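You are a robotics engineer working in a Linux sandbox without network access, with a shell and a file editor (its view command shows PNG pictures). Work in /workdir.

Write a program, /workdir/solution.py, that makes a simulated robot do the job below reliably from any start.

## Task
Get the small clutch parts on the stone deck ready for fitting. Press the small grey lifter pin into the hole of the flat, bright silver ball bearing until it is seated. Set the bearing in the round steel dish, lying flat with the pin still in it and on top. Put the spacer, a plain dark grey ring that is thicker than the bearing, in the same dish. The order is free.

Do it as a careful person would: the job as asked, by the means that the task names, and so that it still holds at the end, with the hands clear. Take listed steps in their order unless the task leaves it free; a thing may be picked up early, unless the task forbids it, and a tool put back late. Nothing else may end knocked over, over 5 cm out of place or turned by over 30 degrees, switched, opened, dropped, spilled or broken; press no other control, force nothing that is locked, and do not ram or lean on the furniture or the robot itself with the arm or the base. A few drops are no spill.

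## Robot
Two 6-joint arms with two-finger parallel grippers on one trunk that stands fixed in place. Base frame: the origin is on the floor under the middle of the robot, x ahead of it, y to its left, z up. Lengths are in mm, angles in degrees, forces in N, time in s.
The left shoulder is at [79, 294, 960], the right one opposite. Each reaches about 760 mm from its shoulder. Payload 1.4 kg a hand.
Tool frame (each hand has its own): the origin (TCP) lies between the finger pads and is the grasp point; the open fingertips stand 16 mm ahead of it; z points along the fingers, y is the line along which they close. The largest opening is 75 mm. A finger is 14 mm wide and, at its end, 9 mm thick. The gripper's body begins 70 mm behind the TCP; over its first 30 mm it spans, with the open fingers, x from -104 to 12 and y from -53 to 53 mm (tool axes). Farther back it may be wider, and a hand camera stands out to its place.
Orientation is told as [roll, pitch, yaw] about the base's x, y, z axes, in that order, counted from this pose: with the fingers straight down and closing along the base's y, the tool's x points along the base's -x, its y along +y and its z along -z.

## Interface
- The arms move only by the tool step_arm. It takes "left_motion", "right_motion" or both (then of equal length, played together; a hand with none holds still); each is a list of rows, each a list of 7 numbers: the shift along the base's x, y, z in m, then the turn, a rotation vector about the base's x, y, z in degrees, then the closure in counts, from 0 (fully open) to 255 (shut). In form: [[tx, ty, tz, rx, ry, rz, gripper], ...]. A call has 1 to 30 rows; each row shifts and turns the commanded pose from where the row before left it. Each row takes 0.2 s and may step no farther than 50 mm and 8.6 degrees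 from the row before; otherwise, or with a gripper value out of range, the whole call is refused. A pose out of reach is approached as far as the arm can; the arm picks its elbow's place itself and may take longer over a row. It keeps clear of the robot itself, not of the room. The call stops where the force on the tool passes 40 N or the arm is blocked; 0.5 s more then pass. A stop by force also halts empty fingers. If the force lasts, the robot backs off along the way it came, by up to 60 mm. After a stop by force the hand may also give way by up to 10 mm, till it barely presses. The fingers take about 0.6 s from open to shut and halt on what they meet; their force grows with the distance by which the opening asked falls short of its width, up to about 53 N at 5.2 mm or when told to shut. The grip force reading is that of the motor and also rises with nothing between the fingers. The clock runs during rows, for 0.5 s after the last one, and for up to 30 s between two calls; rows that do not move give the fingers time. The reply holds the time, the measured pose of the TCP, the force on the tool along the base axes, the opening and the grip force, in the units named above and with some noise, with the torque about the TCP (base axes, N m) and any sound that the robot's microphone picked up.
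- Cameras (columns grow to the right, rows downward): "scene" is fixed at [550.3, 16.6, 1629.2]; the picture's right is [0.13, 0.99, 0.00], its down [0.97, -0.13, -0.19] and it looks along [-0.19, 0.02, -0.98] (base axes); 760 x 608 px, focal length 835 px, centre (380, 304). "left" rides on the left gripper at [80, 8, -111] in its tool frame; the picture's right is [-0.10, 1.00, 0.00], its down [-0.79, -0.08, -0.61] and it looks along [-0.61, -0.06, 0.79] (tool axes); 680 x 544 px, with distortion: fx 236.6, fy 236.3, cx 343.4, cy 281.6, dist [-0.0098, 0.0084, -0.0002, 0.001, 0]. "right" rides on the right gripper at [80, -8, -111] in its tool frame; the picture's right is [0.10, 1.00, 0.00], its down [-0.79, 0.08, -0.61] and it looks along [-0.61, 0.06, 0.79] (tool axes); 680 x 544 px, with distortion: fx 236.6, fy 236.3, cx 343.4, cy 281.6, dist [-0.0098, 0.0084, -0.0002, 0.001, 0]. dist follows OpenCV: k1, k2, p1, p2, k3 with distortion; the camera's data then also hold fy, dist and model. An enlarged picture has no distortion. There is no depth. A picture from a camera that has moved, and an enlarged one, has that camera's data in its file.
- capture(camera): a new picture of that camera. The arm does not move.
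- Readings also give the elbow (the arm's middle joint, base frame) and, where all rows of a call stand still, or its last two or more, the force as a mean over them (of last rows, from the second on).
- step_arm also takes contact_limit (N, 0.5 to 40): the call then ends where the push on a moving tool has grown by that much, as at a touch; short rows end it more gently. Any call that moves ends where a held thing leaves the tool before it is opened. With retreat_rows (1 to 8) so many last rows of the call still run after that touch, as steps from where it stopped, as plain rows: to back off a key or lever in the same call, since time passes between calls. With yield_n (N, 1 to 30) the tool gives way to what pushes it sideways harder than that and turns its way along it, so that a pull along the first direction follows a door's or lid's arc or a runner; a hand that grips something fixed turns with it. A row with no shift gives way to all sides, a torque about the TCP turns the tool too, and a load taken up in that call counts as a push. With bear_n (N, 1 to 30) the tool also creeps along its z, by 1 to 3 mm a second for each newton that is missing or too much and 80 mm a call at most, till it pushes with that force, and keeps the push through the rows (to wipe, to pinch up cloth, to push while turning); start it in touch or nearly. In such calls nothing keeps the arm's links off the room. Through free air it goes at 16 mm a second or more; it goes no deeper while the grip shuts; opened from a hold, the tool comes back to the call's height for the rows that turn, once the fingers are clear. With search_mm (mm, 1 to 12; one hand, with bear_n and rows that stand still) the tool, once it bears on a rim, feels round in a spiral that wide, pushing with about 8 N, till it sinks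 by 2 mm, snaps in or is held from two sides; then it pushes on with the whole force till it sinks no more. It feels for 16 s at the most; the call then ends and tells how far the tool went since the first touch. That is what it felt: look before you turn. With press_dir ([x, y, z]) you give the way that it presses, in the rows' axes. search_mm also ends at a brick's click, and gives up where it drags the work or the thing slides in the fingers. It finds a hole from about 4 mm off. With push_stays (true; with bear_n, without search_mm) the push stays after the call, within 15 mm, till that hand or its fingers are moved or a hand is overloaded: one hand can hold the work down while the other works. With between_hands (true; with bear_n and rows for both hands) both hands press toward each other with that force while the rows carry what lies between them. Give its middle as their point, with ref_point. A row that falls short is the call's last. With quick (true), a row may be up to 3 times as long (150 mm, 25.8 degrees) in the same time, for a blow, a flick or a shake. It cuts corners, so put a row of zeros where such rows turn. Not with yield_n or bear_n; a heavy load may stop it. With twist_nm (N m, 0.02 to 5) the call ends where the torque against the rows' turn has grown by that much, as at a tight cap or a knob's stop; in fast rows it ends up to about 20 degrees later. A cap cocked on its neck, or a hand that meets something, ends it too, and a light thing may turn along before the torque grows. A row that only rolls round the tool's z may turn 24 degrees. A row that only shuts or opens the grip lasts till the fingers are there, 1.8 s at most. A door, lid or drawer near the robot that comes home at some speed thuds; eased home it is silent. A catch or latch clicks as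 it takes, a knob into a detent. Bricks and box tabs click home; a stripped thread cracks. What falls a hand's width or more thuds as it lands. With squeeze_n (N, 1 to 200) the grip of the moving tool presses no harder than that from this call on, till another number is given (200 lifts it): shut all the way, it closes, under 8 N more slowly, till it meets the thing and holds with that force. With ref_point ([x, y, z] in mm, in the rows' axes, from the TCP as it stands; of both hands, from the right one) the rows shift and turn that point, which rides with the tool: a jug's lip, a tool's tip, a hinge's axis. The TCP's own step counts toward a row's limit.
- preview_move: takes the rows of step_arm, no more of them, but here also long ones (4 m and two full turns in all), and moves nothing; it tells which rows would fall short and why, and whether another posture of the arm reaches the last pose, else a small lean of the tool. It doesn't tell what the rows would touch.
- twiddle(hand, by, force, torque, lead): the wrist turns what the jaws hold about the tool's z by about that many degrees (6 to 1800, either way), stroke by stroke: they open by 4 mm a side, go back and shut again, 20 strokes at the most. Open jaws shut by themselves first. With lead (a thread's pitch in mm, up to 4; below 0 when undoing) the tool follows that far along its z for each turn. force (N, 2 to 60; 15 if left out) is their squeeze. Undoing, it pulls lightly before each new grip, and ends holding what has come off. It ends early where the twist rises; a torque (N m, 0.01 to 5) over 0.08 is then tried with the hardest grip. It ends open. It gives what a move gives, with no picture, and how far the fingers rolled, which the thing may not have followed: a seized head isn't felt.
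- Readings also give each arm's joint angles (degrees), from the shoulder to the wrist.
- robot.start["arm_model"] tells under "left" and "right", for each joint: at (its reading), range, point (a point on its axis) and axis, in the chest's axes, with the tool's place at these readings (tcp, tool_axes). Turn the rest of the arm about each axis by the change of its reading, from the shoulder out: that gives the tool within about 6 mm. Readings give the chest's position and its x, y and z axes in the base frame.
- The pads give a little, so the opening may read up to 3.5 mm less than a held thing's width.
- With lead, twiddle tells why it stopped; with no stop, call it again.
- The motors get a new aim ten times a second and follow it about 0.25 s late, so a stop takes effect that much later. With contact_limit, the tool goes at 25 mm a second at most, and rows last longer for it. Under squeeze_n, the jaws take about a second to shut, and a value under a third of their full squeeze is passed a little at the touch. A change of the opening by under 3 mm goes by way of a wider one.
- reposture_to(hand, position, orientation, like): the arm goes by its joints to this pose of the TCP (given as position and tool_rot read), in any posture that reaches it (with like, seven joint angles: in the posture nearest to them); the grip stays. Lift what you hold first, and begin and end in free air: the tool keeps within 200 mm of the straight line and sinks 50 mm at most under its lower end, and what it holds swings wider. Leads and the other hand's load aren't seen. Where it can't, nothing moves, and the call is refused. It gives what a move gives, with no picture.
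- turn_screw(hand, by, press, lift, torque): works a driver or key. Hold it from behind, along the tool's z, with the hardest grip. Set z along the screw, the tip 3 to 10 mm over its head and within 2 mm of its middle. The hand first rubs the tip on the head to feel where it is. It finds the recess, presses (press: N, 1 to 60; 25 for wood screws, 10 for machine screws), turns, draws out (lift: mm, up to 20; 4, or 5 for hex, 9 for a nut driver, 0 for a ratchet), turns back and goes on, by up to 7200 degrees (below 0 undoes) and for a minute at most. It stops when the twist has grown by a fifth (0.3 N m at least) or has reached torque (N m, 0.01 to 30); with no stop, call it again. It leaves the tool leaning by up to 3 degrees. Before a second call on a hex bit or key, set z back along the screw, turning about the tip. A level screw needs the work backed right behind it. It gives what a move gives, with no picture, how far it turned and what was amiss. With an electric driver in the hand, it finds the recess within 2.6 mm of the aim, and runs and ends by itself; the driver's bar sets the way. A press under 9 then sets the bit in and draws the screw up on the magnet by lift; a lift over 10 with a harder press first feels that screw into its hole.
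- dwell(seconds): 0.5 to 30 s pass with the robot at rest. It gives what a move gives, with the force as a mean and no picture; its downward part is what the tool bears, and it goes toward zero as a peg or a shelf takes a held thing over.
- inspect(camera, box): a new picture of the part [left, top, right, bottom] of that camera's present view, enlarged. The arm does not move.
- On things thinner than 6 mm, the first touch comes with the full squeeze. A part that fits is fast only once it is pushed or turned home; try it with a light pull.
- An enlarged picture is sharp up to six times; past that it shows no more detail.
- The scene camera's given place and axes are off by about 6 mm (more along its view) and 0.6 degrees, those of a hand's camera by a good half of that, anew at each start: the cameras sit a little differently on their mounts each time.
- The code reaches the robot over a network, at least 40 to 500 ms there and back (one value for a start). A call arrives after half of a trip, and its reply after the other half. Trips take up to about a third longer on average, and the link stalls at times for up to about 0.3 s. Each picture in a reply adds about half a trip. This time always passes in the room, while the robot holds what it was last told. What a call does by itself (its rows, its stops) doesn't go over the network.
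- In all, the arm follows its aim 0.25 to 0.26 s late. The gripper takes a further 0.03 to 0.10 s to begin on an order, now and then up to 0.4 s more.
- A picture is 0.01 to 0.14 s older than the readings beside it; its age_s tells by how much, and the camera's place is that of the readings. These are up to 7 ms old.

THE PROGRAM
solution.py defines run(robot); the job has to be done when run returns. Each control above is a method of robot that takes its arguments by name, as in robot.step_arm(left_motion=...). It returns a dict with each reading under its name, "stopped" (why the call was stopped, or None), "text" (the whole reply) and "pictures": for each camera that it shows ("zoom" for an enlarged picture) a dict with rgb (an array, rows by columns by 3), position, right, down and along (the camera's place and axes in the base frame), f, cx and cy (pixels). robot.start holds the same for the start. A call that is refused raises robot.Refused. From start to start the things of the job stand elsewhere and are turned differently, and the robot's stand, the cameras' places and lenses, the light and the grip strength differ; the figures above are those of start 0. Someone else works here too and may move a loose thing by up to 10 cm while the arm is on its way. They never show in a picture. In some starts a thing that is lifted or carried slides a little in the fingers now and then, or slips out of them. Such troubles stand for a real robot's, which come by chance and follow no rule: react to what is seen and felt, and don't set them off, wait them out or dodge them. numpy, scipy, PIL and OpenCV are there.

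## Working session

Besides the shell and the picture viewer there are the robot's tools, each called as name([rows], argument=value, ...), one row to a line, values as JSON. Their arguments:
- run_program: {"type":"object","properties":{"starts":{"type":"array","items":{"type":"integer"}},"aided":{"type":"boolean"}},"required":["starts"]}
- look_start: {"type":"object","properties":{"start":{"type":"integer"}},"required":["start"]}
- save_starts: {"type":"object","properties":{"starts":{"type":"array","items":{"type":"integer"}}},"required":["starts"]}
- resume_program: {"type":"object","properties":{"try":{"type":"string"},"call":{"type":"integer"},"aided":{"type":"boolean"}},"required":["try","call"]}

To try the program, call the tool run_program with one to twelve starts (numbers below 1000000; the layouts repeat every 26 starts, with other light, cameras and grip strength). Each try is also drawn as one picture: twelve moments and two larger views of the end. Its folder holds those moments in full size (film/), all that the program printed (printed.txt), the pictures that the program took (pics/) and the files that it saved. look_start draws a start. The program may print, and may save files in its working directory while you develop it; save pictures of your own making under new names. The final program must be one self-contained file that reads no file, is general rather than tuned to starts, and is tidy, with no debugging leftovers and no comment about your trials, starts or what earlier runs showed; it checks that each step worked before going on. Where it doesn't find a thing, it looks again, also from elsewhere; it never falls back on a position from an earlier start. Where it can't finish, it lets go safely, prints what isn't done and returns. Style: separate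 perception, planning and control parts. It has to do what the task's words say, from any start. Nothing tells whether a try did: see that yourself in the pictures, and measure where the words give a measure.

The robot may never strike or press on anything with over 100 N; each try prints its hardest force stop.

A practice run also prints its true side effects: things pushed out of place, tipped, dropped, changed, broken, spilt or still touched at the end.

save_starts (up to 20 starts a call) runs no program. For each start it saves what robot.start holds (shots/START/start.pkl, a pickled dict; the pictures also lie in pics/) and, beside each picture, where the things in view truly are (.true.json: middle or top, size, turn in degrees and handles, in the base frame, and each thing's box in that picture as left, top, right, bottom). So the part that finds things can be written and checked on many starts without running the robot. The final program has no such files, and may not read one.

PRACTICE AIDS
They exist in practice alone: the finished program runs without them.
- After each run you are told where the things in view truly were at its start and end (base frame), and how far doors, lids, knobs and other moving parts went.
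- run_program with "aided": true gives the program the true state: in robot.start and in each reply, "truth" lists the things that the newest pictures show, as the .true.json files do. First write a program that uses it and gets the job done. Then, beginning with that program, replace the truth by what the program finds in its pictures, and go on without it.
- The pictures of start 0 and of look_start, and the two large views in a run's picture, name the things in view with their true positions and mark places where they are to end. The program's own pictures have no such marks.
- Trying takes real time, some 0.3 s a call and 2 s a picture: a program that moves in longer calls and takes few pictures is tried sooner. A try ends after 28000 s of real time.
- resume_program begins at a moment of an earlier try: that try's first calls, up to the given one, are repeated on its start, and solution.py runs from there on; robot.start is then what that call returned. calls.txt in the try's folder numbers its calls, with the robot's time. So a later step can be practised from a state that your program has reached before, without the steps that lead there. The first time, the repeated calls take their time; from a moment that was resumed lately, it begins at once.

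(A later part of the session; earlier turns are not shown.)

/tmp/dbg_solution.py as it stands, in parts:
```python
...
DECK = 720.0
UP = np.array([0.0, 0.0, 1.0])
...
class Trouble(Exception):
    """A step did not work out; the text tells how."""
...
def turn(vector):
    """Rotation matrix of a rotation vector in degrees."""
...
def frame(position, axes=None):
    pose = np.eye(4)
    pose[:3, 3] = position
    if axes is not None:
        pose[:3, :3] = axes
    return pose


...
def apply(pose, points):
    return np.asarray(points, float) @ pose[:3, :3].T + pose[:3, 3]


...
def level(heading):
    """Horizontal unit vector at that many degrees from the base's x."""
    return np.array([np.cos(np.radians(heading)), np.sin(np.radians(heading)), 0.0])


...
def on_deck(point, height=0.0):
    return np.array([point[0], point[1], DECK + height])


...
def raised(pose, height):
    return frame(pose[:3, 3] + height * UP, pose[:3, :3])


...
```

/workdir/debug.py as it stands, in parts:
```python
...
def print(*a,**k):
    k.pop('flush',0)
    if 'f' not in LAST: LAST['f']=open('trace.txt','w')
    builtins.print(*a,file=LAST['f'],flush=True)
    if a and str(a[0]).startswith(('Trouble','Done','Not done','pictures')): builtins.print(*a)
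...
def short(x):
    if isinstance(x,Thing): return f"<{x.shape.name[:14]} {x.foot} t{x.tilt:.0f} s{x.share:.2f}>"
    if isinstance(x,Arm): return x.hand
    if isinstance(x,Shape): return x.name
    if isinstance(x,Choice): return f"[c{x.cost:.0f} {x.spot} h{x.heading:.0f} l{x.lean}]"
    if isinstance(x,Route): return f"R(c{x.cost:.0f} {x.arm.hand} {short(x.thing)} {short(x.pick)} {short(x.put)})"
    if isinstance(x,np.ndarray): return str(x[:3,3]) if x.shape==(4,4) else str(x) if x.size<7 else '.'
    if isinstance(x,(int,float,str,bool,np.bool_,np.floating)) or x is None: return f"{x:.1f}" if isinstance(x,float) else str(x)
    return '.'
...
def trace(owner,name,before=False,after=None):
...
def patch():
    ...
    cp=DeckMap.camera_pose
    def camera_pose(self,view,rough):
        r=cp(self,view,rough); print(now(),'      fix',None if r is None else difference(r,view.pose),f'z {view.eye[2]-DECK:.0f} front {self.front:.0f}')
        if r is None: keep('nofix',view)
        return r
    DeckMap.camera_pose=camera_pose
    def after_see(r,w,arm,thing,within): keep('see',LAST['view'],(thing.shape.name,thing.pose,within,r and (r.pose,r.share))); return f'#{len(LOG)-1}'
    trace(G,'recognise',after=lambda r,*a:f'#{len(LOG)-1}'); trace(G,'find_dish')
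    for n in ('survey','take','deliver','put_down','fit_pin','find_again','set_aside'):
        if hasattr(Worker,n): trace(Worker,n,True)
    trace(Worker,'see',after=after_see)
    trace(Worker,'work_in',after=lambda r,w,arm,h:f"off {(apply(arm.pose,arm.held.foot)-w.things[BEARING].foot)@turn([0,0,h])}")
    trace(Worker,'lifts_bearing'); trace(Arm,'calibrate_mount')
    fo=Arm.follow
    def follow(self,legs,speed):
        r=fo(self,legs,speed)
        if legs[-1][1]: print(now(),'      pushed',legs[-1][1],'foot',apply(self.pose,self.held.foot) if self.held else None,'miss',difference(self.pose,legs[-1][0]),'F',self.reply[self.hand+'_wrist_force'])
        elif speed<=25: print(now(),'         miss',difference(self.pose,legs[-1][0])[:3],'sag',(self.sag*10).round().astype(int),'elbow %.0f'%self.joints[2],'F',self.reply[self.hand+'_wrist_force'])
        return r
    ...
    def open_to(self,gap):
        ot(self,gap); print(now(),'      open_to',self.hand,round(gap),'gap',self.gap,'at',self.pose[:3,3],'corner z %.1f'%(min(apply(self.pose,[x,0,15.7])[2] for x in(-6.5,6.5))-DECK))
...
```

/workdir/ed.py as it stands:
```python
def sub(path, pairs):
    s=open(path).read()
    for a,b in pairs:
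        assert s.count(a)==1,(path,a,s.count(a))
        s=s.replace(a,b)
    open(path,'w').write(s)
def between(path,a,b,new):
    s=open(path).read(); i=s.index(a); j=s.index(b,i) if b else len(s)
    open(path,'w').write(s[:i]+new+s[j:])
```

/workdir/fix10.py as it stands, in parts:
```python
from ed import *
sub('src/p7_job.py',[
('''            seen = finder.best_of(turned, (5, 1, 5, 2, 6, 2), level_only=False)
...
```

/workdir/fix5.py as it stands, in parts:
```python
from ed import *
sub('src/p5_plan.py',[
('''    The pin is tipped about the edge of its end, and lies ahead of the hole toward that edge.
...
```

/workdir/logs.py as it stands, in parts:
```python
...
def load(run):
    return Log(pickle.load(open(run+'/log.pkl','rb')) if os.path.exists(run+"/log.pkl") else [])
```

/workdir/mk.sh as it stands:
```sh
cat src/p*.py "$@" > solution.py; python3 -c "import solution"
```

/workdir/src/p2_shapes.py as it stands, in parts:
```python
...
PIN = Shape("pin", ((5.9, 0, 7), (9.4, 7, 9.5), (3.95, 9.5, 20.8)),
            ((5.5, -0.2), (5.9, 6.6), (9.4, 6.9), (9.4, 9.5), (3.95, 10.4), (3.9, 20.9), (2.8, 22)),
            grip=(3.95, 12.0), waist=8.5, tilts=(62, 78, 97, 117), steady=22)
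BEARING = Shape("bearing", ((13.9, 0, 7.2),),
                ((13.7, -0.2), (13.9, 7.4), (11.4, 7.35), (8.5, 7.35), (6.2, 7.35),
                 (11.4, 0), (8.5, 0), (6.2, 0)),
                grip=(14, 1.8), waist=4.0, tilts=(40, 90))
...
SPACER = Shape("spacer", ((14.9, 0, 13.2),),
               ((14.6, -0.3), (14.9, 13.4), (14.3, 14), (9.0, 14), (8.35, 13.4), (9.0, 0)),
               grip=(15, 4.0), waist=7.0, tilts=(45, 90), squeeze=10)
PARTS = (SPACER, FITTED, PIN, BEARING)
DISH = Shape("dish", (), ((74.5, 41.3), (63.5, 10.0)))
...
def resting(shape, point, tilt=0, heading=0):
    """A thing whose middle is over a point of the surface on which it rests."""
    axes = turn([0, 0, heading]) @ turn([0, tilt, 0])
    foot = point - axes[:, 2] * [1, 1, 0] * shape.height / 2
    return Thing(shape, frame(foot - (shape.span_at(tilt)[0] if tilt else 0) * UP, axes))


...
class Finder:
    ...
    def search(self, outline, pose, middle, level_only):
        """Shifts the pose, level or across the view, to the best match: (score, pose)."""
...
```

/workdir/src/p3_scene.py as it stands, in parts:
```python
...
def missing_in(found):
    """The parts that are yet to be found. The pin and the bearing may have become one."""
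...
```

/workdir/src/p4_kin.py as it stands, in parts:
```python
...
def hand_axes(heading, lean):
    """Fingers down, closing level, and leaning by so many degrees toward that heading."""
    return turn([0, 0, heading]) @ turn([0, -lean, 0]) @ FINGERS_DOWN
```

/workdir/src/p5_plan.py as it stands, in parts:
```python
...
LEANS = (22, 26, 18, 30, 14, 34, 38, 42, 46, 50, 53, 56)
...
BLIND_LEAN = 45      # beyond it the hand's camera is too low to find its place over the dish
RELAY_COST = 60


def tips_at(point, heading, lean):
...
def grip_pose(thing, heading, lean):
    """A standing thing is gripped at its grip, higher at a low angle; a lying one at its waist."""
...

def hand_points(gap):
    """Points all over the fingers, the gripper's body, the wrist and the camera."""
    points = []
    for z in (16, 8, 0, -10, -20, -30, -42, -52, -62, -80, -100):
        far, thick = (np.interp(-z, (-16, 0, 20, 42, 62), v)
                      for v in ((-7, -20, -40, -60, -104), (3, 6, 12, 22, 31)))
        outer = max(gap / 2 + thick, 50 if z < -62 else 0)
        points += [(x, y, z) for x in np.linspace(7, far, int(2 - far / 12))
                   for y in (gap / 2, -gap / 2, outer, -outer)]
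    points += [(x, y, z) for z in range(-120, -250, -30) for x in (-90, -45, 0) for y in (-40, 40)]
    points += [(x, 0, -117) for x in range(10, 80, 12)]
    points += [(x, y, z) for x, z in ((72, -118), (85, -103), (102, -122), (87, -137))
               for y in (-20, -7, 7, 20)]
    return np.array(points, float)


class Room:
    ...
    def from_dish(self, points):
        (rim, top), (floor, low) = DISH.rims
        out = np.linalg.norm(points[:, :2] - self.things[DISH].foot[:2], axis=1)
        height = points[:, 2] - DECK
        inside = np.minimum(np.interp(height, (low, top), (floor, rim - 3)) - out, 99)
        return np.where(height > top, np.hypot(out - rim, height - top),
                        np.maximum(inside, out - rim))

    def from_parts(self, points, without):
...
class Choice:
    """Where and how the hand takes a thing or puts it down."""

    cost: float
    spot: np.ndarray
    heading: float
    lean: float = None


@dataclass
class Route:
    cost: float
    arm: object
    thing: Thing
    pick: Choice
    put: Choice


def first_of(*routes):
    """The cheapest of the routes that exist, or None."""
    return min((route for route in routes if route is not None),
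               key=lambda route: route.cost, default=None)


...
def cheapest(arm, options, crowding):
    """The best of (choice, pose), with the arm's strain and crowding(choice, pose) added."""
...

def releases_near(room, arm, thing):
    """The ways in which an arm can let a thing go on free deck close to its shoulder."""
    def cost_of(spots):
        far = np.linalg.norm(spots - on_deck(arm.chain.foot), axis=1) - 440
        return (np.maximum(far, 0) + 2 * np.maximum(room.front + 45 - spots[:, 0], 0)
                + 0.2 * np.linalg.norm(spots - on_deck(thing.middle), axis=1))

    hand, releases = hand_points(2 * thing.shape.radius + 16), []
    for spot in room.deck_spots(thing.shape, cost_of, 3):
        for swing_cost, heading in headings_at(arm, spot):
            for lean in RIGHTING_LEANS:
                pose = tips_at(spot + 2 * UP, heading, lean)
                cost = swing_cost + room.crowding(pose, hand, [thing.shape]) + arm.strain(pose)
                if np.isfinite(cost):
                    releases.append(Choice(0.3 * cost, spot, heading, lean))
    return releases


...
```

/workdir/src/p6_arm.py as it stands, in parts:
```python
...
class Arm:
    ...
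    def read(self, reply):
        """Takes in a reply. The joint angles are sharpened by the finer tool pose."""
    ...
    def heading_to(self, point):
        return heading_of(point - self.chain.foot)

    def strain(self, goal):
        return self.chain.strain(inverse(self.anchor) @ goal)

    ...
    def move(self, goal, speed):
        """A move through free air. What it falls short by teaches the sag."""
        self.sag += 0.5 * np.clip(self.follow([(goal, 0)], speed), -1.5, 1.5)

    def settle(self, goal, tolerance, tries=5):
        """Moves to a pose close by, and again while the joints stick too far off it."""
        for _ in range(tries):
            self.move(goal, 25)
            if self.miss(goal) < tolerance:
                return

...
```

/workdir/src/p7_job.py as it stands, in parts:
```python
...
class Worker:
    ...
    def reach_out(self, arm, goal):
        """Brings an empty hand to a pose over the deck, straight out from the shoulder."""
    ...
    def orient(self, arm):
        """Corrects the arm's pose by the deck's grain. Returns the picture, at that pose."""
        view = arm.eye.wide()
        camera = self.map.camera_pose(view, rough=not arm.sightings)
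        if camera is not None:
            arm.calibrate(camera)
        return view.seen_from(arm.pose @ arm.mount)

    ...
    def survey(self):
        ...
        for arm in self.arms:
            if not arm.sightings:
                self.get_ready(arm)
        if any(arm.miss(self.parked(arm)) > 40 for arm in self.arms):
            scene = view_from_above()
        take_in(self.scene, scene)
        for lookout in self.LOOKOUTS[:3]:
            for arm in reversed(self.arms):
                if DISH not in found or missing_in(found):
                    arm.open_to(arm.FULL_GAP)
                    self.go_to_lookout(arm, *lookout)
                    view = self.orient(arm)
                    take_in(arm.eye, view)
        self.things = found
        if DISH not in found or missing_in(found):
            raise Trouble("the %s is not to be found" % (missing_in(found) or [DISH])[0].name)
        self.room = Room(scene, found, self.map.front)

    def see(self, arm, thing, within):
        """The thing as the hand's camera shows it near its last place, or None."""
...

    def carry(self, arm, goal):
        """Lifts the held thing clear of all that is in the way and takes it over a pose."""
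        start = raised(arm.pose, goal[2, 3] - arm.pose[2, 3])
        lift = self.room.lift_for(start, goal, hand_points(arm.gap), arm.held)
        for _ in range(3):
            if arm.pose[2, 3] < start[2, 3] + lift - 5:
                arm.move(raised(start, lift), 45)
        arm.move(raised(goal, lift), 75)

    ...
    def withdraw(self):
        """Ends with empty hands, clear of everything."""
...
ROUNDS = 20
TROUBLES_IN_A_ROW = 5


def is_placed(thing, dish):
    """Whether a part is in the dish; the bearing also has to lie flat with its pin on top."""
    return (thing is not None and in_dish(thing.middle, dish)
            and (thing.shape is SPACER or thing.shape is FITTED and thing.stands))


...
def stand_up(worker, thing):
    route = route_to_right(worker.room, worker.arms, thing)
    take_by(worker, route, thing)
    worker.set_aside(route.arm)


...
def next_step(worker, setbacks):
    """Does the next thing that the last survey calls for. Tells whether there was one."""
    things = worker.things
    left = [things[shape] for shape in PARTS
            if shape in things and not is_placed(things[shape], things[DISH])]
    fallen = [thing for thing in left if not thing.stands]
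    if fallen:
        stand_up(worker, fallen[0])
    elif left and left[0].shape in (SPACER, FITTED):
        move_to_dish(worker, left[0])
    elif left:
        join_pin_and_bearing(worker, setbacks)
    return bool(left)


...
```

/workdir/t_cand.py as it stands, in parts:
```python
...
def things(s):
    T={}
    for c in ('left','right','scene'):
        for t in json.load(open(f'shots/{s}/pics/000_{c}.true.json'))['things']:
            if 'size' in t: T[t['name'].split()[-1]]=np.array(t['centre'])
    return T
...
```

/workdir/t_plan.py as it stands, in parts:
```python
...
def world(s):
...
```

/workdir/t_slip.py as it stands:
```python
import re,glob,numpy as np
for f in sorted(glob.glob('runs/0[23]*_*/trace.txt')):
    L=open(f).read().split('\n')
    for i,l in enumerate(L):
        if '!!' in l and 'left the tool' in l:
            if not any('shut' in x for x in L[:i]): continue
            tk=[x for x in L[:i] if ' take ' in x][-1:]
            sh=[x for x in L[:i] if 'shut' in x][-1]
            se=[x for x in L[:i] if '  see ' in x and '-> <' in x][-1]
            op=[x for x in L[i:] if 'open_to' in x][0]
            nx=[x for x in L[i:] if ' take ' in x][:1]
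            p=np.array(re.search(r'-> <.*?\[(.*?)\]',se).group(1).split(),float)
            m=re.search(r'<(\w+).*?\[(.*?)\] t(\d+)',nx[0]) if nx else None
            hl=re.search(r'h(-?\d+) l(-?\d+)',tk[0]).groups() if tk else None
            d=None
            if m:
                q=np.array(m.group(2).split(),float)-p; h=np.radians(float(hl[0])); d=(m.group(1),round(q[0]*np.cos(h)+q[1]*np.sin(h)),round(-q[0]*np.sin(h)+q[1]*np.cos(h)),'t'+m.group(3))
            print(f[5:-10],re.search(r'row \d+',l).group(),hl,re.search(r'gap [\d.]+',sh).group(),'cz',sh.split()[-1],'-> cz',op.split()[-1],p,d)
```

```bash
cd /workdir; cat trace.txt; rm trace.txt; python3 t_slip.py | tail -4; for s in 25 122 161; do echo == $s; grep -v "fix \[\|  miss\|recognise\|find_dish" runs/039_start$s/trace.txt | cut -c1-170 | tail -n +6; done
```

```text
0 50 [694, 685, 673] clear 27 [21.7 74.9 50.5  4.5 89.8 -0.2]
0 55 [710, 701, 689] clear 13 [21.7 76.7 50.6 -2.3 89.8 -0.2]
0 60 [724, 716, 703] clear -2 [21.7 78.6 50.6 -9.2 89.7 -0.2]
0 65 [736, 728, 715] clear -16 [ 21.7  80.7  50.5 -16.3  89.7  -0.1]
0 70 [745, 737, 725] clear -31 [ 21.7  83.2  50.1 -23.3  89.7  -0.1]
30 50 [697, 689, 676] clear 30 [ 22.   75.4  50.6   4.   90.  -30. ]
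30 55 [712, 704, 692] clear 16 [ 22.   77.3  50.3  -2.6  90.  -30. ]
30 60 [726, 718, 705] clear 2 [ 22.   79.1  50.7  -9.8  90.  -30. ]
30 65 [737, 729, 717] clear -12 [ 22.   81.5  50.2 -16.6  90.  -30. ]
30 70 [746, 738, 725] clear -27 [ 22.   83.5  50.6 -24.2  90.  -30. ]
45 50 [701, 693, 681] clear 30 [ 22.2  76.2  50.2   3.6  90.2 -44.9]
45 55 [716, 708, 696] clear 25 [ 22.2  78.1  50.1  -3.2  90.2 -44.9]
45 60 [729, 721, 708] clear 12 [ 22.2  79.9  50.6 -10.5  90.2 -44.9]
45 65 [739, 731, 719] clear -2 [ 22.2  82.3  50.1 -17.4  90.2 -44.9]
45 70 [747, 739, 726] clear -16 [ 22.2  84.3  50.7 -25.   90.2 -44.9]
60 50 [707, 699, 687] clear 29 [ 22.4  77.2  50.1   2.7  90.3 -59.8]
60 55 [721, 713, 700] clear 26 [ 22.4  78.8  50.7  -4.5  90.3 -59.8]
60 60 [733, 724, 712] clear 23 [ 22.4  81.   50.4 -11.4  90.3 -59.8]
60 65 [742, 734, 721] clear 13 [ 22.4  83.2  50.5 -18.7  90.3 -59.8]
60 70 [749, 740, 728] clear 0 [ 22.4  85.7  50.2 -25.9  90.3 -59.9]
75 50 [714, 706, 693] clear 28 [ 22.5  78.   50.6   1.4  90.4 -74.7]
75 55 [727, 718, 706] clear 25 [ 22.5  80.1  50.3  -5.5  90.4 -74.7]
75 60 [737, 729, 716] clear 20 [ 22.5  82.2  50.5 -12.7  90.4 -74.7]
75 65 [745, 736, 724] clear 11 [ 22.5  84.5  50.3 -19.9  90.5 -74.8]
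75 70 [750, 742, 729] clear 2 [ 22.5  87.   50.3 -27.3  90.5 -74.8]
90 50 [721, 713, 701] clear 28 [ 22.6  79.5  50.    0.5  90.5 -89.6]
90 55 [732, 724, 712] clear 25 [ 21.3  81.4  50.2  -6.6  89.4 -90.4]
90 60 [741, 733, 721] clear 19 [ 22.6  83.7  50.1 -13.8  90.5 -89.7]
90 65 [748, 739, 727] clear 10 [ 22.6  86.   50.2 -21.2  90.6 -89.7]
90 70 [751, 743, 730] clear 1 [ 22.6  88.4  50.3 -28.8  90.6 -89.8]
-60 50 [707, 699, 687] clear 29 [21.6 77.2 50.1  2.7 89.7 59.8]
-60 55 [721, 713, 700] clear 26 [21.6 78.8 50.7 -4.5 89.7 59.8]
-60 60 [733, 724, 712] clear 23 [ 21.6  81.   50.4 -11.4  89.7  59.8]
-60 65 [742, 734, 721] clear 13 [ 21.6  83.2  50.5 -18.7  89.7  59.8]
-60 70 [749, 740, 728] clear 0 [ 21.6  85.7  50.2 -25.9  89.6  59.9]
-75 50 [714, 706, 693] clear 28 [21.5 78.  50.6  1.4 89.6 74.7]
-75 55 [727, 718, 706] clear 25 [21.5 80.1 50.3 -5.5 89.6 74.7]
-75 60 [737, 729, 716] clear 20 [ 21.5  82.2  50.5 -12.7  89.6  74.7]
-75 65 [745, 736, 724] clear 11 [ 21.5  84.5  50.4 -19.9  89.5  74.8]
-75 70 [750, 742, 729] clear 2 [ 21.5  87.   50.3 -27.3  89.5  74.8]
-90 50 [721, 713, 701] clear 28 [21.4 79.4 50.   0.5 89.5 89.6]
-90 55 [732, 724, 712] clear 25 [22.7 81.4 50.2 -6.7 90.6 90.4]
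-90 60 [741, 733, 721] clear 19 [ 21.4  83.7  50.1 -13.8  89.5  89.7]
-90 65 [748, 739, 727] clear 10 [ 21.4  86.   50.2 -21.2  89.4  89.7]
-90 70 [751, 743, 730] clear 1 [ 21.4  88.4  50.3 -28.8  89.4  89.8]
038_start163 row 12 ('-37', '38') gap 28.5 cz 3.8 -> cz 62.5 [587.1 -94.7 720.1] ('spacer', -21, -27, 't0')
039_start122 row 11 ('-30', '34') gap 25.5 cz 4.5 -> cz 62.4 [570.5  -1.2 719.7] ('spacer', -4, 6, 't0')
039_start161 row 16 ('-24', '22') gap 25.6 cz 2.3 -> cz 75.9 [534.7  83.9 719.7] None
039_start25 row 16 ('-40', '30') gap 29.2 cz 2.4 -> cz 76.4 [521.5 -83.8 719.4] ('spacer', -47, 86, 't92')
== 25
  42.0 take R(c8 left <spacer [521.6 -83.3 720. ] t0 s0.80> [c0 [521.6 -83.3 720. ] h-40 l30] [c0 [578. 154. 734.] h-16 lNone])
  49.8       open_to left 47 gap 47.1 at [335.7 348.9 948. ] corner z 211.1
  59.3    see left <spacer [521.6 -83.3 720. ] t0 s0.80> 10 -> <spacer [521.8 -83.5 719.8] t0 s0.97> #5
  63.8    see left <spacer [521.8 -83.5 719.8] t0 s0.97> 5 -> <spacer [521.9 -83.5 719.8] t0 s0.98> #6
  69.3    see left <spacer [521.9 -83.5 719.8] t0 s0.98> 5 -> <spacer [521.5 -83.8 719.4] t0 s0.94> #7
  73.6       shut left gap 29.2 moved [-0.3  0.5 -1.9] corner z 2.4
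  73.6       held spacer d [-1.7  0.2 -1.2 -0.1 -0.3  0. ] lean 29.8 s0.93
  73.6 deliver left
  84.9     !! left stopped in row 16 (left hand): the held thing left the tool; the commanded pose is now the measured one
Trouble: the left arm was stopped: stopped in row 16 (left hand): the held thing left the tool; the commanded pose is now the measured one.
  84.9 set_aside left
  84.9 put_down left [c2 [470.  60. 720.] h-30 lNone]
  87.9    lower [c2 [470.  60. 720.] h-30 lNone]
  90.7       open_to left 16 gap 15.9 at [469.8  60.8 813.2] corner z 76.4
Trouble: the spacer has slipped out of the fingers.
  90.7 survey 
  96.5 take R(c36 left <spacer [540.9  12.2 734.9] t92 s0.81> [c16 [540.9  12.2 734.9] h314 l42] [c27 [440.  80. 720.] h-105 l-32])
 112.3       open_to left 47 gap 47.0 at [334.6 347.3 947.6] corner z 210.7
 120.9    see left <spacer [540.9  12.2 734.9] t92 s0.81> 10 -> <spacer [541.2  11.4 732.6] t90 s0.87> #21
 126.0    see left <spacer [541.2  11.4 732.6] t90 s0.87> 5 -> <spacer [541.4  10.7 732.4] t90 s0.85> #22
 137.3    see left <spacer [541.4  10.7 732.4] t90 s0.85> 5 -> <spacer [541.   10.1 732.8] t90 s0.90> #23
 141.7       shut left gap 29.6 moved [0.3 0.2 0. ] corner z 5.4
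 141.7       held spacer d [ 0.2  0.2 -0.1 -0.3 -0.  -0.3] lean -47.8 s0.91
 141.7 set_aside left
 141.7 put_down left [c25 [440.  80. 720.] h-105 l-32]
 159.0    lower [c25 [440.  80. 720.] h-105 l-32]
 159.0       held spacer d [-0.1 -0.  -0.1 -0.1 -0.5 -0.1] lean -48.2 s0.91
 168.9       open_to left 46 gap 45.6 at [438.1  74.4 739.3] corner z 2.5
 171.8 survey 
 179.1 take R(c0 left <spacer [441.1  82.6 720. ] t0 s0.68> [c0 [441.1  82.6 720. ] h-30 l22] [c0 [578. 154. 734.] h-16 lNone])
 186.9       open_to left 47 gap 46.6 at [332.5 347.5 945.9] corner z 209.0
 194.7    see left <spacer [441.1  82.6 720. ] t0 s0.68> 10 -> <spacer [441.2  82.5 719.8] t0 s0.90> #31
 200.0    see left <spacer [441.2  82.5 719.8] t0 s0.90> 5 -> <spacer [441.2  82.6 719.8] t0 s0.94> #32
 204.0    see left <spacer [441.2  82.6 719.8] t0 s0.94> 5 -> <spacer [440.1  81.3 719.8] t0 s0.93> #33
 208.3       shut left gap 28.3 moved [ 0.1  0.6 -0.8] corner z 3.2
 208.3       held spacer d [-1.2  0.2 -0.2  0.1 -0.3 -0. ] lean 21.5 s0.89
 208.3 deliver left
 215.8    lower [c0 [578. 154. 734.] h-16 lNone]
 215.8       held spacer d [-0.1  0.1 -0.1 -0.2  0.3  0.1] lean 21.8 s0.78
 230.5       open_to left 44 gap 43.6 at [576.8 154.4 753.6] corner z 16.6
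 233.4 survey 
pictures 69 real 231
== 122
  37.4 take R(c12 left <spacer [570.2   0.2 720. ] t0 s0.84> [c0 [570.2   0.2 720. ] h-30 l34] [c0 [546. 203. 734.] h-11 lNone])
  43.5       open_to left 47 gap 47.1 at [334.2 346.4 946.5] corner z 209.6
  52.1    see left <spacer [570.2   0.2 720. ] t0 s0.84> 10 -> <spacer [570.4  -0.2 719.7] t0 s0.95> #3
  56.4    see left <spacer [570.4  -0.2 719.7] t0 s0.95> 5 -> <spacer [570.6  -0.3 719.7] t0 s0.90> #4
  66.6    see left <spacer [570.6  -0.3 719.7] t0 s0.90> 5 -> <spacer [570.5  -1.2 719.7] t0 s0.91> #5
  71.2       shut left gap 25.5 moved [ 1.1 -1.   0.5] corner z 4.5
  71.2       held spacer d [ 0.3 -0.   0.5  0.   0.  -0. ] lean 33.7 s0.87
  71.2 deliver left
  74.2     !! left stopped in row 11 (left hand): the held thing left the tool; the commanded pose is now the measured one
Trouble: the left arm was stopped: stopped in row 11 (left hand): the held thing left the tool; the commanded pose is now the measured one.
  75.8       open_to left 16 gap 15.8 at [566.4   4.  799.1] corner z 62.4
  75.8 survey 
  82.3 take R(c12 left <spacer [569.9   5.9 720. ] t0 s0.85> [c4 [569.9   5.9 720. ] h-30 l30] [c0 [546. 203. 734.] h-11 lNone])
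  89.1       open_to left 47 gap 46.9 at [331.3 345.7 945.6] corner z 208.7
  97.8    see left <spacer [569.9   5.9 720. ] t0 s0.85> 10 -> <spacer [570.    5.8 719.9] t0 s0.96> #11
 103.9    see left <spacer [570.    5.8 719.9] t0 s0.96> 5 -> <spacer [570.1   5.6 719.8] t0 s0.97> #12
 114.1    see left <spacer [570.1   5.6 719.8] t0 s0.97> 5 -> <spacer [570.6   5.6 720.1] t0 s0.92> #13
 123.2    see left <spacer [570.6   5.6 720.1] t0 s0.92> 5 -> <spacer [570.9   6.1 719.8] t0 s0.93> #14
 130.7    see left <spacer [570.9   6.1 719.8] t0 s0.93> 5 -> <spacer [571.2   6.6 720.1] t0 s0.93> #15
 135.1       shut left gap 25.5 moved [ 0.6 -0.4  1.6] corner z 4.5
 135.1       held spacer d [ 1.2  0.   1.1  0.2 -0.1 -0.1] lean 29.4 s0.86
 135.1 deliver left
 144.8    lower [c0 [546. 203. 734.] h-11 lNone]
 144.8       held spacer d [ 0.2  0.  -0.2  0.   0.  -0. ] lean 29.5 s0.79
 159.0       open_to left 42 gap 41.7 at [540.7 203.6 752.1] corner z 15.3
 161.8 survey 
pictures 39 real 152
== 161
  42.1 take R(c95 right <spacer [659.8 -86.6 720.1] t0 s0.83> [c2 [659.8 -86.6 720.1] h20 l38] [c65 [530.  10. 720.] h33 lNone])
  53.7       open_to right 47 gap 47.2 at [ 334.4 -348.   946. ] corner z 209.1
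  63.0    see right <spacer [659.8 -86.6 720.1] t0 s0.83> 10 -> <spacer [659.8 -86.7 720.1] t0 s0.97> #3
  75.4    see right <spacer [659.8 -86.7 720.1] t0 s0.97> 5 -> <spacer [660.  -86.6 719.9] t0 s0.95> #4
  81.2    see right <spacer [660.  -86.6 719.9] t0 s0.95> 5 -> <spacer [659.9 -86.5 719.5] t0 s0.87> #5
  85.8       shut right gap 25.5 moved [ 0.9  0.3 -0.9] corner z 3.4
  85.8       held spacer d [-0.2  0.  -1.3  0.1 -0.1 -0. ] lean 37.7 s0.84
  85.8 deliver right
  85.8 put_down right [c65 [530.  10. 720.] h33 lNone]
  97.3    lower [c65 [530.  10. 720.] h33 lNone]
  97.3       held spacer d [-0.5  0.1  0.7  0.  -0.2 -0. ] lean 37.5 s0.75
 112.4       open_to right 42 gap 41.6 at [525.4   6.7 739.6] corner z 3.3
 115.3 survey 
 122.3 take R(c0 left <spacer [529.2   9.9 720. ] t0 s0.84> [c0 [529.2   9.9 720. ] h-32 l22] [c0 [562. 233. 734.] h-8 lNone])
 128.6       open_to left 47 gap 47.1 at [336.1 349.6 948.2] corner z 211.3
 137.3    see left <spacer [529.2   9.9 720. ] t0 s0.84> 10 -> None #11
Trouble: the spacer is not where it was.
 137.3 survey 
 145.7 take R(c0 left <spacer [534.9  84.4 720. ] t0 s0.73> [c0 [534.9  84.4 720. ] h-24 l22] [c0 [562. 233. 734.] h-8 lNone])
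 151.6       open_to left 47 gap 47.1 at [334.1 348.5 947.5] corner z 210.6
 160.2    see left <spacer [534.9  84.4 720. ] t0 s0.73> 10 -> <spacer [534.8  84.2 720.1] t0 s0.94> #15
 167.3    see left <spacer [534.8  84.2 720.1] t0 s0.94> 5 -> <spacer [534.9  84.3 720. ] t0 s0.96> #16
 171.2    see left <spacer [534.9  84.3 720. ] t0 s0.96> 5 -> <spacer [534.7  83.9 719.7] t0 s0.98> #17
 175.9       shut left gap 25.6 moved [-0.5  0.3 -1.8] corner z 2.3
 175.9       held spacer d [-2.2 -0.1 -1.1  0.3 -0.3 -0.1] lean 21.8 s0.85
 175.9 deliver left
 185.8     !! left stopped in row 16 (left hand): the held thing left the tool; the commanded pose is now the measured one
Trouble: the left arm was stopped: stopped in row 16 (left hand): the held thing left the tool; the commanded pose is now the measured one.
 185.8 set_aside left
 185.8 put_down left [c3 [530.  80. 720.] h-25 lNone]
 189.9    lower [c3 [530.  80. 720.] h-25 lNone]
 193.2       open_to left 16 gap 16.1 at [528.2  83.2 812.9] corner z 75.9
Trouble: the spacer has slipped out of the fingers.
 193.2 survey 
pictures 50 real 182
```

```bash
cd /workdir; cp old/src_037/*.py src/; cat > t_far.py <<'E'
import json,glob,numpy as np,re
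R=[]
for s in range(26):
    T={t['name']:t['centre'] for f in glob.glob(f'shots/{s}/pics/*.true.json') for t in json.load(open(f))['things']}
    if 'spacer ring' in T: R.append(T['spacer ring'][:2])
R=np.array(R); rad=lambda p: np.hypot(p[...,0]-60,300-np.abs(p[...,1]))
print(len(R),np.sort(rad(R)).round())
rng=np.random.default_rng(0); a=rng.uniform(0,6.283,(2000,1)); d=rng.uniform(50,100,(2000,1))
P=R[None]+np.stack([d*np.cos(a),d*np.sin(a)],-1); r=rad(P)
print([(k,round((r>k).mean(),3)) for k in (700,715,730,745,760)])
n=0;m=[]
for f in sorted(glob.glob('runs/0[23]*_*/trace.txt')):
    L=open(f).read().split('\n'); n+=1
    for i,l in enumerate(L):
        if 'is not where it was' in l or 'did not close' in l:
            tk=[x for x in L[:i] if ' take ' in x][-1:]; nx=[x for x in L[i:] if ' take ' in x][:1]
            if tk and nx:
                g=lambda x:(re.search(r'<(\w+)',x).group(1),np.array(re.search(r'<.*?\[(.*?)\]',x).group(1).split(),float))
                (a,p),(b,q)=g(tk[0]),g(nx[0])
                if a==b: print(f[5:-10],a,(q-p)[:2].round(),round(np.linalg.norm(q-p)),round(rad(p)),'->',round(rad(q)))
print(n)
E
python3 t_far.py
```

```text
26 [463. 487. 502. 504. 525. 529. 542. 564. 568. 568. 583. 585. 586. 601.
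 609. 612. 622. 628. 634. 639. 645. 654. 654. 654. 661. 715.]
[(700, np.float64(0.073)), (715, np.float64(0.04)), (730, np.float64(0.02)), (745, np.float64(0.011)), (760, np.float64(0.007))]
021_start55 spacer [-29. -55.] 62 551 -> 499
021_start58 spacer [ 26. -80.] 84 670 -> 669
021_start60 spacer [0. 0.] 0 675 -> 675
021_start60 spacer [ 0. -0.] 0 675 -> 675
021_start60 spacer [0. 0.] 0 675 -> 675
021_start60 spacer [1. 0.] 1 675 -> 676
021_start60 spacer [0. 0.] 0 676 -> 676
022_start62 bearing [0. 0.] 1 545 -> 545
025_start19 spacer [35. 44.] 56 557 -> 604
025_start21 spacer [12. 52.] 53 500 -> 532
026_start19 spacer [ 40. -51.] 64 557 -> 584
026_start21 spacer [-57. -81.] 99 500 -> 420
027_start22 spacer [0. 0.] 0 450 -> 450
027_start25 spacer [ -5. -12.] 13 398 -> 396
029_start100 spacer [-4. 66.] 66 581 -> 607
029_start106 spacer [-75.  49.] 90 643 -> 590
030_start113 spacer [ 48. -20.] 52 621 -> 661
030_start114 pin [-0.  1.] 1 542 -> 542
030_start119 bearing [ 0. -1.] 1 420 -> 420
032_start120 bearing [-7.  7.] 9 423 -> 421
032_start120 bearing [ 0. -1.] 1 421 -> 420
032_start120 bearing [-8.  6.] 10 420 -> 417
032_start120 bearing [-10.   8.] 13 417 -> 413
032_start121 spacer [ 53. -13.] 55 661 -> 705
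032_start122 spacer [ 17. -62.] 64 592 -> 579
037_start133 spacer [61. 61.] 86 556 -> 581
037_start144 spacer [-50. -16.] 52 519 -> 469
037_start148 spacer [41. 29.] 51 586 -> 608
038_start154 spacer [18. 51.] 54 605 -> 607
038_start155 spacer [92. 23.] 95 511 -> 604
038_start162 spacer [74. 12.] 75 656 -> 718
039_start120 spacer [-69.  52.] 87 485 -> 450
039_start161 spacer [ 6. 74.] 75 552 -> 522
039_start21 spacer [-23. -57.] 62 500 -> 459
142
```

```bash
cd /workdir; python3 - <<'E'
from ed import sub
sub('debug.py',[("for n in ('survey','take',","for n in ('draw_nearer','survey','take',"),
("l{x.lean}]","l{x.lean} r{x.roll}]")])
sub('src/p5_plan.py',[
('''    lean: float = None


@dataclass
class Route:''','''    lean: float = None
    roll: float = 0


@dataclass
class Route:'''),
('''    put: Choice

''','''    put: Choice = None

'''),
('''def hand_points(gap):''','''def raking_pose(thing, way, drawn=0):
    """The shut hand on its side, with its tip on top of a thing that is drawn in by so much."""
    axes = hand_axes(way.heading, way.lean) @ turn([0, 0, way.roll])
    tip = on_deck(thing.middle, thing.top - DECK) - (3 + drawn) * level(way.heading)
    return frame(tip - axes @ [0, -3 * np.sign(way.roll), 15.7], axes)


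def hand_points(gap):'''),
('''RELAY_COST = 60
''','''RELAY_COST = 60
RAKING_STROKE = 60
'''),
('''def releases_near(''','''def route_to_rake(room, arms, thing):
    """How a thing that is too far off for a good grip is drawn nearer, or None."""
    def crowding(way, _):
        strokes = np.linspace(0, RAKING_STROKE, 4)
        lane = thing.foot - strokes[1:, None] * level(way.heading) + 8 * UP
        if min(*room.from_dish(lane), *room.from_parts(lane, [thing.shape])) < 25:
            return np.inf
        return max(room.crowding(raking_pose(thing, way, drawn), hand_points(0), [thing.shape])
                   for drawn in strokes)

    routes = []
    for arm in arms:
        outward = arm.heading_to(thing.middle)
        if arm.strain(grip_pose(thing, outward, LEANS[-1])) < 150:
            return None
        ways = [Choice(abs(swing) + lean - 50, thing.foot, outward + swing, lean, roll)
                for swing in (4, -4, 15, -15) for lean in (50, 55, 60, 65) for roll in (90, -90)]
        way = cheapest(arm, [(way, raking_pose(thing, way)) for way in ways], crowding)
        routes.append(way and Route(way.cost, arm, thing, way))
    return first_of(*routes)


def releases_near('''),
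])
sub('src/p7_job.py',[
('''    def carry(self, arm, goal):''','''    def rake(self, route):
        """Sets a fingertip lightly on a thing, and slides the thing toward the shoulder."""
        arm, way = route.arm, route.pick
        arm.open_to(0)
        self.reach_out(arm, raised(raking_pose(route.thing, way), 45))
        self.orient(arm)
        thing = self.see(arm, route.thing, 10) or route.thing
        start, end = (raking_pose(thing, way, drawn) for drawn in (0, RAKING_STROKE))
        arm.settle(raised(start, 12), 3, 3)
        arm.follow([(start, 0), (start, 2), (end, 2)], 15)
        arm.move(raised(end, 45), 45)

    def carry(self, arm, goal):'''),
('''    if fallen:
        stand_up(worker, fallen[0])
''','''    rake = first_of(*(route_to_rake(worker.room, worker.arms, thing) for thing in left))
    if rake is not None:
        worker.rake(rake)
    elif fallen:
        stand_up(worker, fallen[0])
'''),
])
sub('debug.py',[("'draw_nearer'","'rake'")])
E
git -C . status >/dev/null 2>&1; grep -n "def shut" debug.py; sh mk.sh; grep -ln "resume\|start.pkl" *.py | head; cat > t_rake.py <<'E'
from t_plan import *
for s,p in ((6,(730,26)),(8,(751,5)),(4,(715,-13)),(4,(725,-13)),(8,(740,30)),(8,(735,-40)),(2,(735,20)),(3,(760,-120))):
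    room,arms=world(s); off=arms[0].anchor[:3,3]
    th=room.things[SPACER]=resting(SPACER,on_deck(p)+off); t=time.time(); r=route_to_rake(room,arms,th)
    print(s,p,r and (round(r.cost),r.arm.hand,r.pick.lean,r.pick.roll,round(r.pick.heading-r.arm.heading_to(th.middle)),raking_pose(th,r.pick)[:3,3],round(r.arm.strain(raking_pose(th,r.pick)))),f'{time.time()-t:.1f}s')
    if r: 
        P=raking_pose(th,r.pick); print('   tips',apply(P,[[0,3,15.7],[0,-3,15.7]]))
E
OMP_NUM_THREADS=1 python3 t_rake.py
```

```text
84:    def shut(self,*a):
t_cal.py
t_cal2.py
t_cand.py
t_dish.py
t_fing2.py
t_fix2.py
t_held.py
t_plan.py
t_post.py
t_reach.py
6 (730, 26) (34, 'left', 60, 90, 4, array([699.,  22., 744.]), 12) 0.5s
   tips [[713.  17. 739.]
 [710.  18. 734.]]
8 (751, 5) (399, 'right', 65, -90, 15, array([750.,  -3., 743.]), 341) 0.5s
   tips [[760.   5. 734.]
 [762.   7. 739.]]
4 (715, -13) (27, 'right', 55, 90, 4, array([697., -15., 745.]), 15) 0.2s
   tips [[709.  -8. 739.]
 [706.  -9. 734.]]
4 (725, -13) (55, 'right', 55, 90, -4, array([706., -13., 745.]), 31) 0.3s
   tips [[719.  -8. 739.]
 [716.  -9. 734.]]
8 (740, 30) (418, 'right', 65, 90, -15, array([735.,  29., 743.]), 360) 0.3s
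   tips [[751.  32. 739.]
 [748.  31. 734.]]
8 (735, -40) (19, 'right', 60, -90, 4, array([732., -44., 744.]), 5) 0.2s
   tips [[743. -39. 734.]
 [746. -38. 739.]]
2 (735, 20) (140, 'right', 65, -90, 15, array([703.,   7., 743.]), 109) 0.3s
   tips [[713.  15. 734.]
 [715.  17. 739.]]
3 (760, -120) (26, 'right', 55, -90, 4, array([ 748., -118.,  745.]), 13) 0.3s
   tips [[ 758. -114.  734.]
 [ 761. -113.  739.]]
```

```bash
cd /workdir; python3 - <<'E'
from ed import sub
sub('src/p7_job.py',[
('''        if DISH not in found or missing_in(found):
            raise Trouble("the %s is not to be found" % (missing_in(found) or [DISH])[0].name)
''','''        if DISH not in found:
            raise Trouble("the dish is not to be found")
'''),
('''    """Does the next thing that the last survey calls for. Tells whether there was one."""
    things = worker.things
    left = [things[shape] for shape in PARTS
            if shape in things and not is_placed(things[shape], things[DISH])]
''','''    """Does the next thing that the last survey calls for. Tells whether there was one.

    A part that is missing, or a spacer that cannot be had, does not hold up the rest.
    """
    things, missing = worker.things, missing_in(worker.things)
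    shapes = [SPACER] if PIN in missing or BEARING in missing else PARTS
    left = [things[shape] for shape in shapes
            if shape in things and not is_placed(things[shape], things[DISH])]
    if missing and not left:
        raise Trouble("the %s is not to be found" % missing[0].name)
    if setbacks >= SPACER_TRIES and len(left) > 1 and left[0].shape is SPACER:
        left, setbacks = left[1:], setbacks - SPACER_TRIES
'''),
('''TROUBLES_IN_A_ROW = 5
''','''TROUBLES_IN_A_ROW = 5
SPACER_TRIES = 3
'''),
])
E
cat > exp12.py <<'E'

_next=next_step
PUSHED=[]
def next_step(worker,setbacks):
    global RAKING_STROKE
    if not PUSHED:
        route=route_to_rake(worker.room,worker.arms,worker.things[SPACER])
        PUSHED.append(1)
        if route is not None:
            RAKING_STROKE=-int(np.random.default_rng().uniform(10,30)); print('push',RAKING_STROKE)
            try: worker.rake(route)
            finally: RAKING_STROKE=60
            return True
    return _next(worker,setbacks)
def join_pin_and_bearing(worker, setbacks):
    worker.withdraw(); raise SystemExit
_run2=run
def run(robot):
    try: _run2(robot)
    except SystemExit: pass
E
sh mk.sh debug.py exp12.py
```

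```text
(no output)
```

run_program(starts=[4,30,56,108])

```text
start 4: the program ran to its end; ended at 286 s after 146 calls; force stops 0; side effects: none; picture: runs/040_start4/film.png
truly, at the start (base frame, mm): clutch release bearing middle [531.0, -145.0, 724.0], turned -136.0 degrees; steel parts dish middle [569.0, 28.0, 741.0], turned 173.0 degrees; spacer ring middle [715.0, -13.0, 727.0], turned 24.0 degrees; rag middle [540.0, -689.0, 727.0]; clutch lifter pin middle [590.0, -130.0, 731.0], turned -90.0 degrees
truly, at the end (base frame, mm): clutch release bearing middle [531.0, -145.0, 724.0], turned -136.0 degrees; steel parts dish middle [567.0, 29.0, 741.0], turned 172.0 degrees; spacer ring middle [555.0, 49.0, 741.0], turned 14.0 degrees; clutch lifter pin middle [590.0, -130.0, 731.0], turned -90.0 degrees
pictures 58 real 236

start 30: the program ran to its end; ended at 119 s after 66 calls; force stops 0; side effects: none; picture: runs/040_start30/film.png
truly, at the start (base frame, mm): clutch release bearing middle [531.0, -145.0, 724.0], turned -136.0 degrees; steel parts dish middle [569.0, 28.0, 741.0], turned 173.0 degrees; spacer ring middle [715.0, -13.0, 727.0], turned 24.0 degrees; clutch lifter pin middle [590.0, -130.0, 731.0], turned -90.0 degrees
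truly, at the end (base frame, mm): clutch release bearing middle [531.0, -145.0, 724.0], turned -136.0 degrees; steel parts dish middle [569.0, 28.0, 741.0], turned 173.0 degrees; spacer ring middle [593.0, 24.0, 741.0], turned 31.0 degrees; clutch lifter pin middle [590.0, -130.0, 731.0], turned -90.0 degrees
pictures 29 real 105

start 56: the program ran to its end; ended at 222 s after 109 calls; force stops 0; side effects: none; picture: runs/040_start56/film.png
truly, at the start (base frame, mm): clutch release bearing middle [531.0, -145.0, 724.0], turned -136.0 degrees; steel parts dish middle [569.0, 28.0, 741.0], turned 173.0 degrees; spacer ring middle [715.0, -13.0, 727.0], turned 24.0 degrees; clutch lifter pin middle [590.0, -130.0, 731.0], turned -90.0 degrees
truly, at the end (base frame, mm): clutch release bearing middle [531.0, -145.0, 724.0], turned -136.0 degrees; steel parts dish middle [569.0, 28.0, 741.0], turned 173.0 degrees; spacer ring middle [661.0, -34.0, 727.0], turned 18.0 degrees; clutch lifter pin middle [590.0, -130.0, 731.0], turned -90.0 degrees; rag middle [540.0, -689.0, 727.0]
Trouble: the right arm was stopped: stopped in row 12 (right hand): the held thing left the tool; the commanded pose is now the measured one.
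Trouble: the spacer is out of reach.
Trouble: the spacer is out of reach.
pictures 58 real 209

start 108: the program ran to its end; ended at 328 s after 145 calls; force stops 0; side effects: none; picture: runs/040_start108/film.png
truly, at the start (base frame, mm): clutch release bearing middle [531.0, -145.0, 724.0], turned -136.0 degrees; steel parts dish middle [569.0, 28.0, 741.0], turned 173.0 degrees; spacer ring middle [715.0, -13.0, 727.0], turned 24.0 degrees; rag middle [540.0, -689.0, 727.0]; clutch lifter pin middle [590.0, -130.0, 731.0], turned -90.0 degrees
truly, at the end (base frame, mm): clutch release bearing middle [531.0, -145.0, 724.0], turned -136.0 degrees; steel parts dish middle [569.0, 28.0, 741.0], turned 173.0 degrees; spacer ring middle [550.0, 38.0, 741.0], turned -28.0 degrees; clutch lifter pin middle [590.0, -130.0, 731.0], turned -90.0 degrees
Trouble: a pose is out of the right arm's reach.
pictures 56 real 254
```

```bash
cd /workdir; for s in 4 30 56 108; do echo == $s; grep -v "recognise\|find_dish\|  held" runs/040_start$s/trace.txt | cut -c1-170 | awk '/ rake /{p=1} / take /{print; exit} p'; done
```

```text
== 4
  41.5 rake R(c19 right <spacer [714.1  -5.9 720. ] t0 s0.95> [c19 [714.1  -5.9 720. ] h28 l55 r90] None)
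  47.9       open_to right 0 gap 0.0 at [ 334.8 -348.7  945. ] corner z 208.1
  58.2       fix [-0.3 -2.8 -0.3 -0.3  0.2  0.3] z 131 front 464
  58.2    see right <spacer [714.1  -5.9 720. ] t0 s0.95> 10 -> <spacer [714.1  -5.9 719.8] t0 s0.96> #5
  62.3          miss [0.  0.2 0.5] sag [ 0  0 -1 -4  3  1] elbow 52 F [-5.7, -2.0, 3.0]
  68.2       pushed 2 foot None miss [-1.1 -0.6 -3.  -0.2  0.1 -0.1] F [-11.9, -3.2, 5.3]
  72.4       open_to right 16 gap 16.1 at [712.4  -8.7 785.1] corner z 56.0
  72.4 survey 
  81.8 rake R(c19 right <spacer [713.   -5.9 720. ] t0 s0.95> [c19 [713.   -5.9 720. ] h28 l55 r90] None)
  88.1       open_to right 0 gap 0.1 at [ 334.2 -349.5  947.2] corner z 210.3
  98.2       fix [-0.3  0.3 -0.  -0.  -0.1  0. ] z 130 front 464
  98.2    see right <spacer [713.   -5.9 720. ] t0 s0.95> 10 -> <spacer [713.   -5.8 719.9] t0 s0.97> #10
 102.2          miss [ 0.5 -0.5 -0.3] sag [-1  2 -5  1  2  2] elbow 52 F [-7.2, -2.0, 3.2]
 113.9       pushed 2 foot None miss [ 3.4  1.2  1.2  0.2 -0.5 -0.6] F [5.2, 3.1, -2.1]
 118.1       open_to right 16 gap 16.0 at [648.5 -41.7 787. ] corner z 57.9
 118.1 survey 
 127.1 take R(c200 right <spacer [655.7 -34.1 720. ] t0 s0.92> [c73 [655.7 -34.1 720. ] h54 l46 r0] [c68 [500. 180. 720.] h47 lNone r0])
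== 30
  40.9 take R(c435 right <spacer [706.8  -6.9 720. ] t0 s0.65> [c222 [706.8  -6.9 720. ] h24 l56 r0] [c112 [500. 180. 720.] h47 lNone r0])
== 56
  42.5 rake R(c41 right <spacer [710.   -3.2 719.9] t0 s0.95> [c41 [710.   -3.2 719.9] h21 l55 r90] None)
  49.5       open_to right 0 gap 0.1 at [ 333.9 -349.7  946.4] corner z 209.5
  60.0       fix [-1.   0.3  0.4 -0.4  0.4  0.4] z 130 front 464
  60.0    see right <spacer [710.   -3.2 719.9] t0 s0.95> 10 -> <spacer [710.1  -3.1 719.5] t0 s0.95> #4
  64.4          miss [0.1 2.2 3.8] sag [ 1  0 -1 -3  3  1] elbow 57 F [-3.1, -1.5, 1.5]
  66.4          miss [ 0.6 -0.4 -0.9] sag [ 0  2  0 -4  3  2] elbow 57 F [-6.2, -2.3, 2.4]
  76.2       pushed 2 foot None miss [-2.2 -0.2 -3.  -0.2  0.4  0. ] F [-9.2, -3.3, 4.7]
  80.7       open_to right 16 gap 16.1 at [722.6   1.  782.2] corner z 53.0
  80.7 survey 
  90.6 rake R(c51 right <spacer [723.3   1.2 719.9] t0 s0.96> [c51 [723.3   1.2 719.9] h20 l55 r90] None)
  97.3       open_to right 0 gap 0.0 at [ 333.3 -349.3  947.1] corner z 210.2
 107.9       fix [ 1.3 -2.5 -0.1 -0.  -0.  -0.2] z 131 front 464
 107.9    see right <spacer [723.3   1.2 719.9] t0 s0.96> 10 -> <spacer [723.5   1.2 719.6] t0 s0.96> #9
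 112.6          miss [-0.4  0.4  0.1] sag [ 0  1 -1  0  1  0] elbow 47 F [-7.9, -3.4, 3.0]
 124.9       pushed 2 foot None miss [ 3.   1.4  2.1  0.2 -0.9 -0.1] F [4.5, 2.1, -1.7]
 129.2       open_to right 16 gap 15.8 at [655.  -26.  786.3] corner z 57.3
 129.2 survey 
 139.1 take R(c361 right <spacer [663.7 -20.8 719.9] t0 s0.86> [c151 [663.7 -20.8 719.9] h55 l56 r0] [c110 [500. 150. 720.] h46 lNone r0])
== 108
  45.6 rake R(c19 right <spacer [712.2  -5.2 720.1] t0 s0.77> [c19 [712.2  -5.2 720.1] h28 l55 r90] None)
  53.4       open_to right 0 gap 0.0 at [ 332.5 -349.2  946.3] corner z 209.4
  64.2       fix [ 1.  -2.3  0.3 -0.1  0.2  0.2] z 131 front 464
  64.2    see right <spacer [712.2  -5.2 720.1] t0 s0.77> 10 -> <spacer [711.6  -5.  720.3] t0 s0.97> #3
  69.3          miss [-0.7  0.4 -0.7] sag [ 0  3 -7  1  1  1] elbow 52 F [-7.0, -2.4, 2.4]
Trouble: a pose is out of the right arm's reach.
  71.4       open_to right 16 gap 16.1 at [699.9 -10.9 758.3] corner z 29.3
  71.4 survey 
  81.8 rake R(c18 right <spacer [712.2  -5.2 720.1] t0 s0.75> [c18 [712.2  -5.2 720.1] h28 l55 r90] None)
  89.7       open_to right 0 gap 0.2 at [ 335.1 -351.3  949.4] corner z 212.4
 100.4       fix [ 0.2 -0.1  0.   0.   0.1 -0.1] z 133 front 464
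 100.4    see right <spacer [712.2  -5.2 720.1] t0 s0.75> 10 -> <spacer [711.8  -4.9 720.3] t0 s0.96> #7
 105.7          miss [-1.5 -0.3 -2. ] sag [ 0  2 -2 -1  2  2] elbow 52 F [-7.2, -2.0, 2.9]
 117.8       pushed 2 foot None miss [ 4.2  1.5  2.9  0.6 -0.9 -0.5] F [5.0, 2.3, 0.0]
 122.4       open_to right 16 gap 16.1 at [646.2 -40.8 786. ] corner z 56.9
 122.4 survey 
 132.6 take R(c222 right <spacer [658.3 -30.7 720.1] t0 s0.79> [c78 [658.3 -30.7 720.1] h54 l50 r0] [c68 [500. 180. 720.] h48 lNone r0])
```

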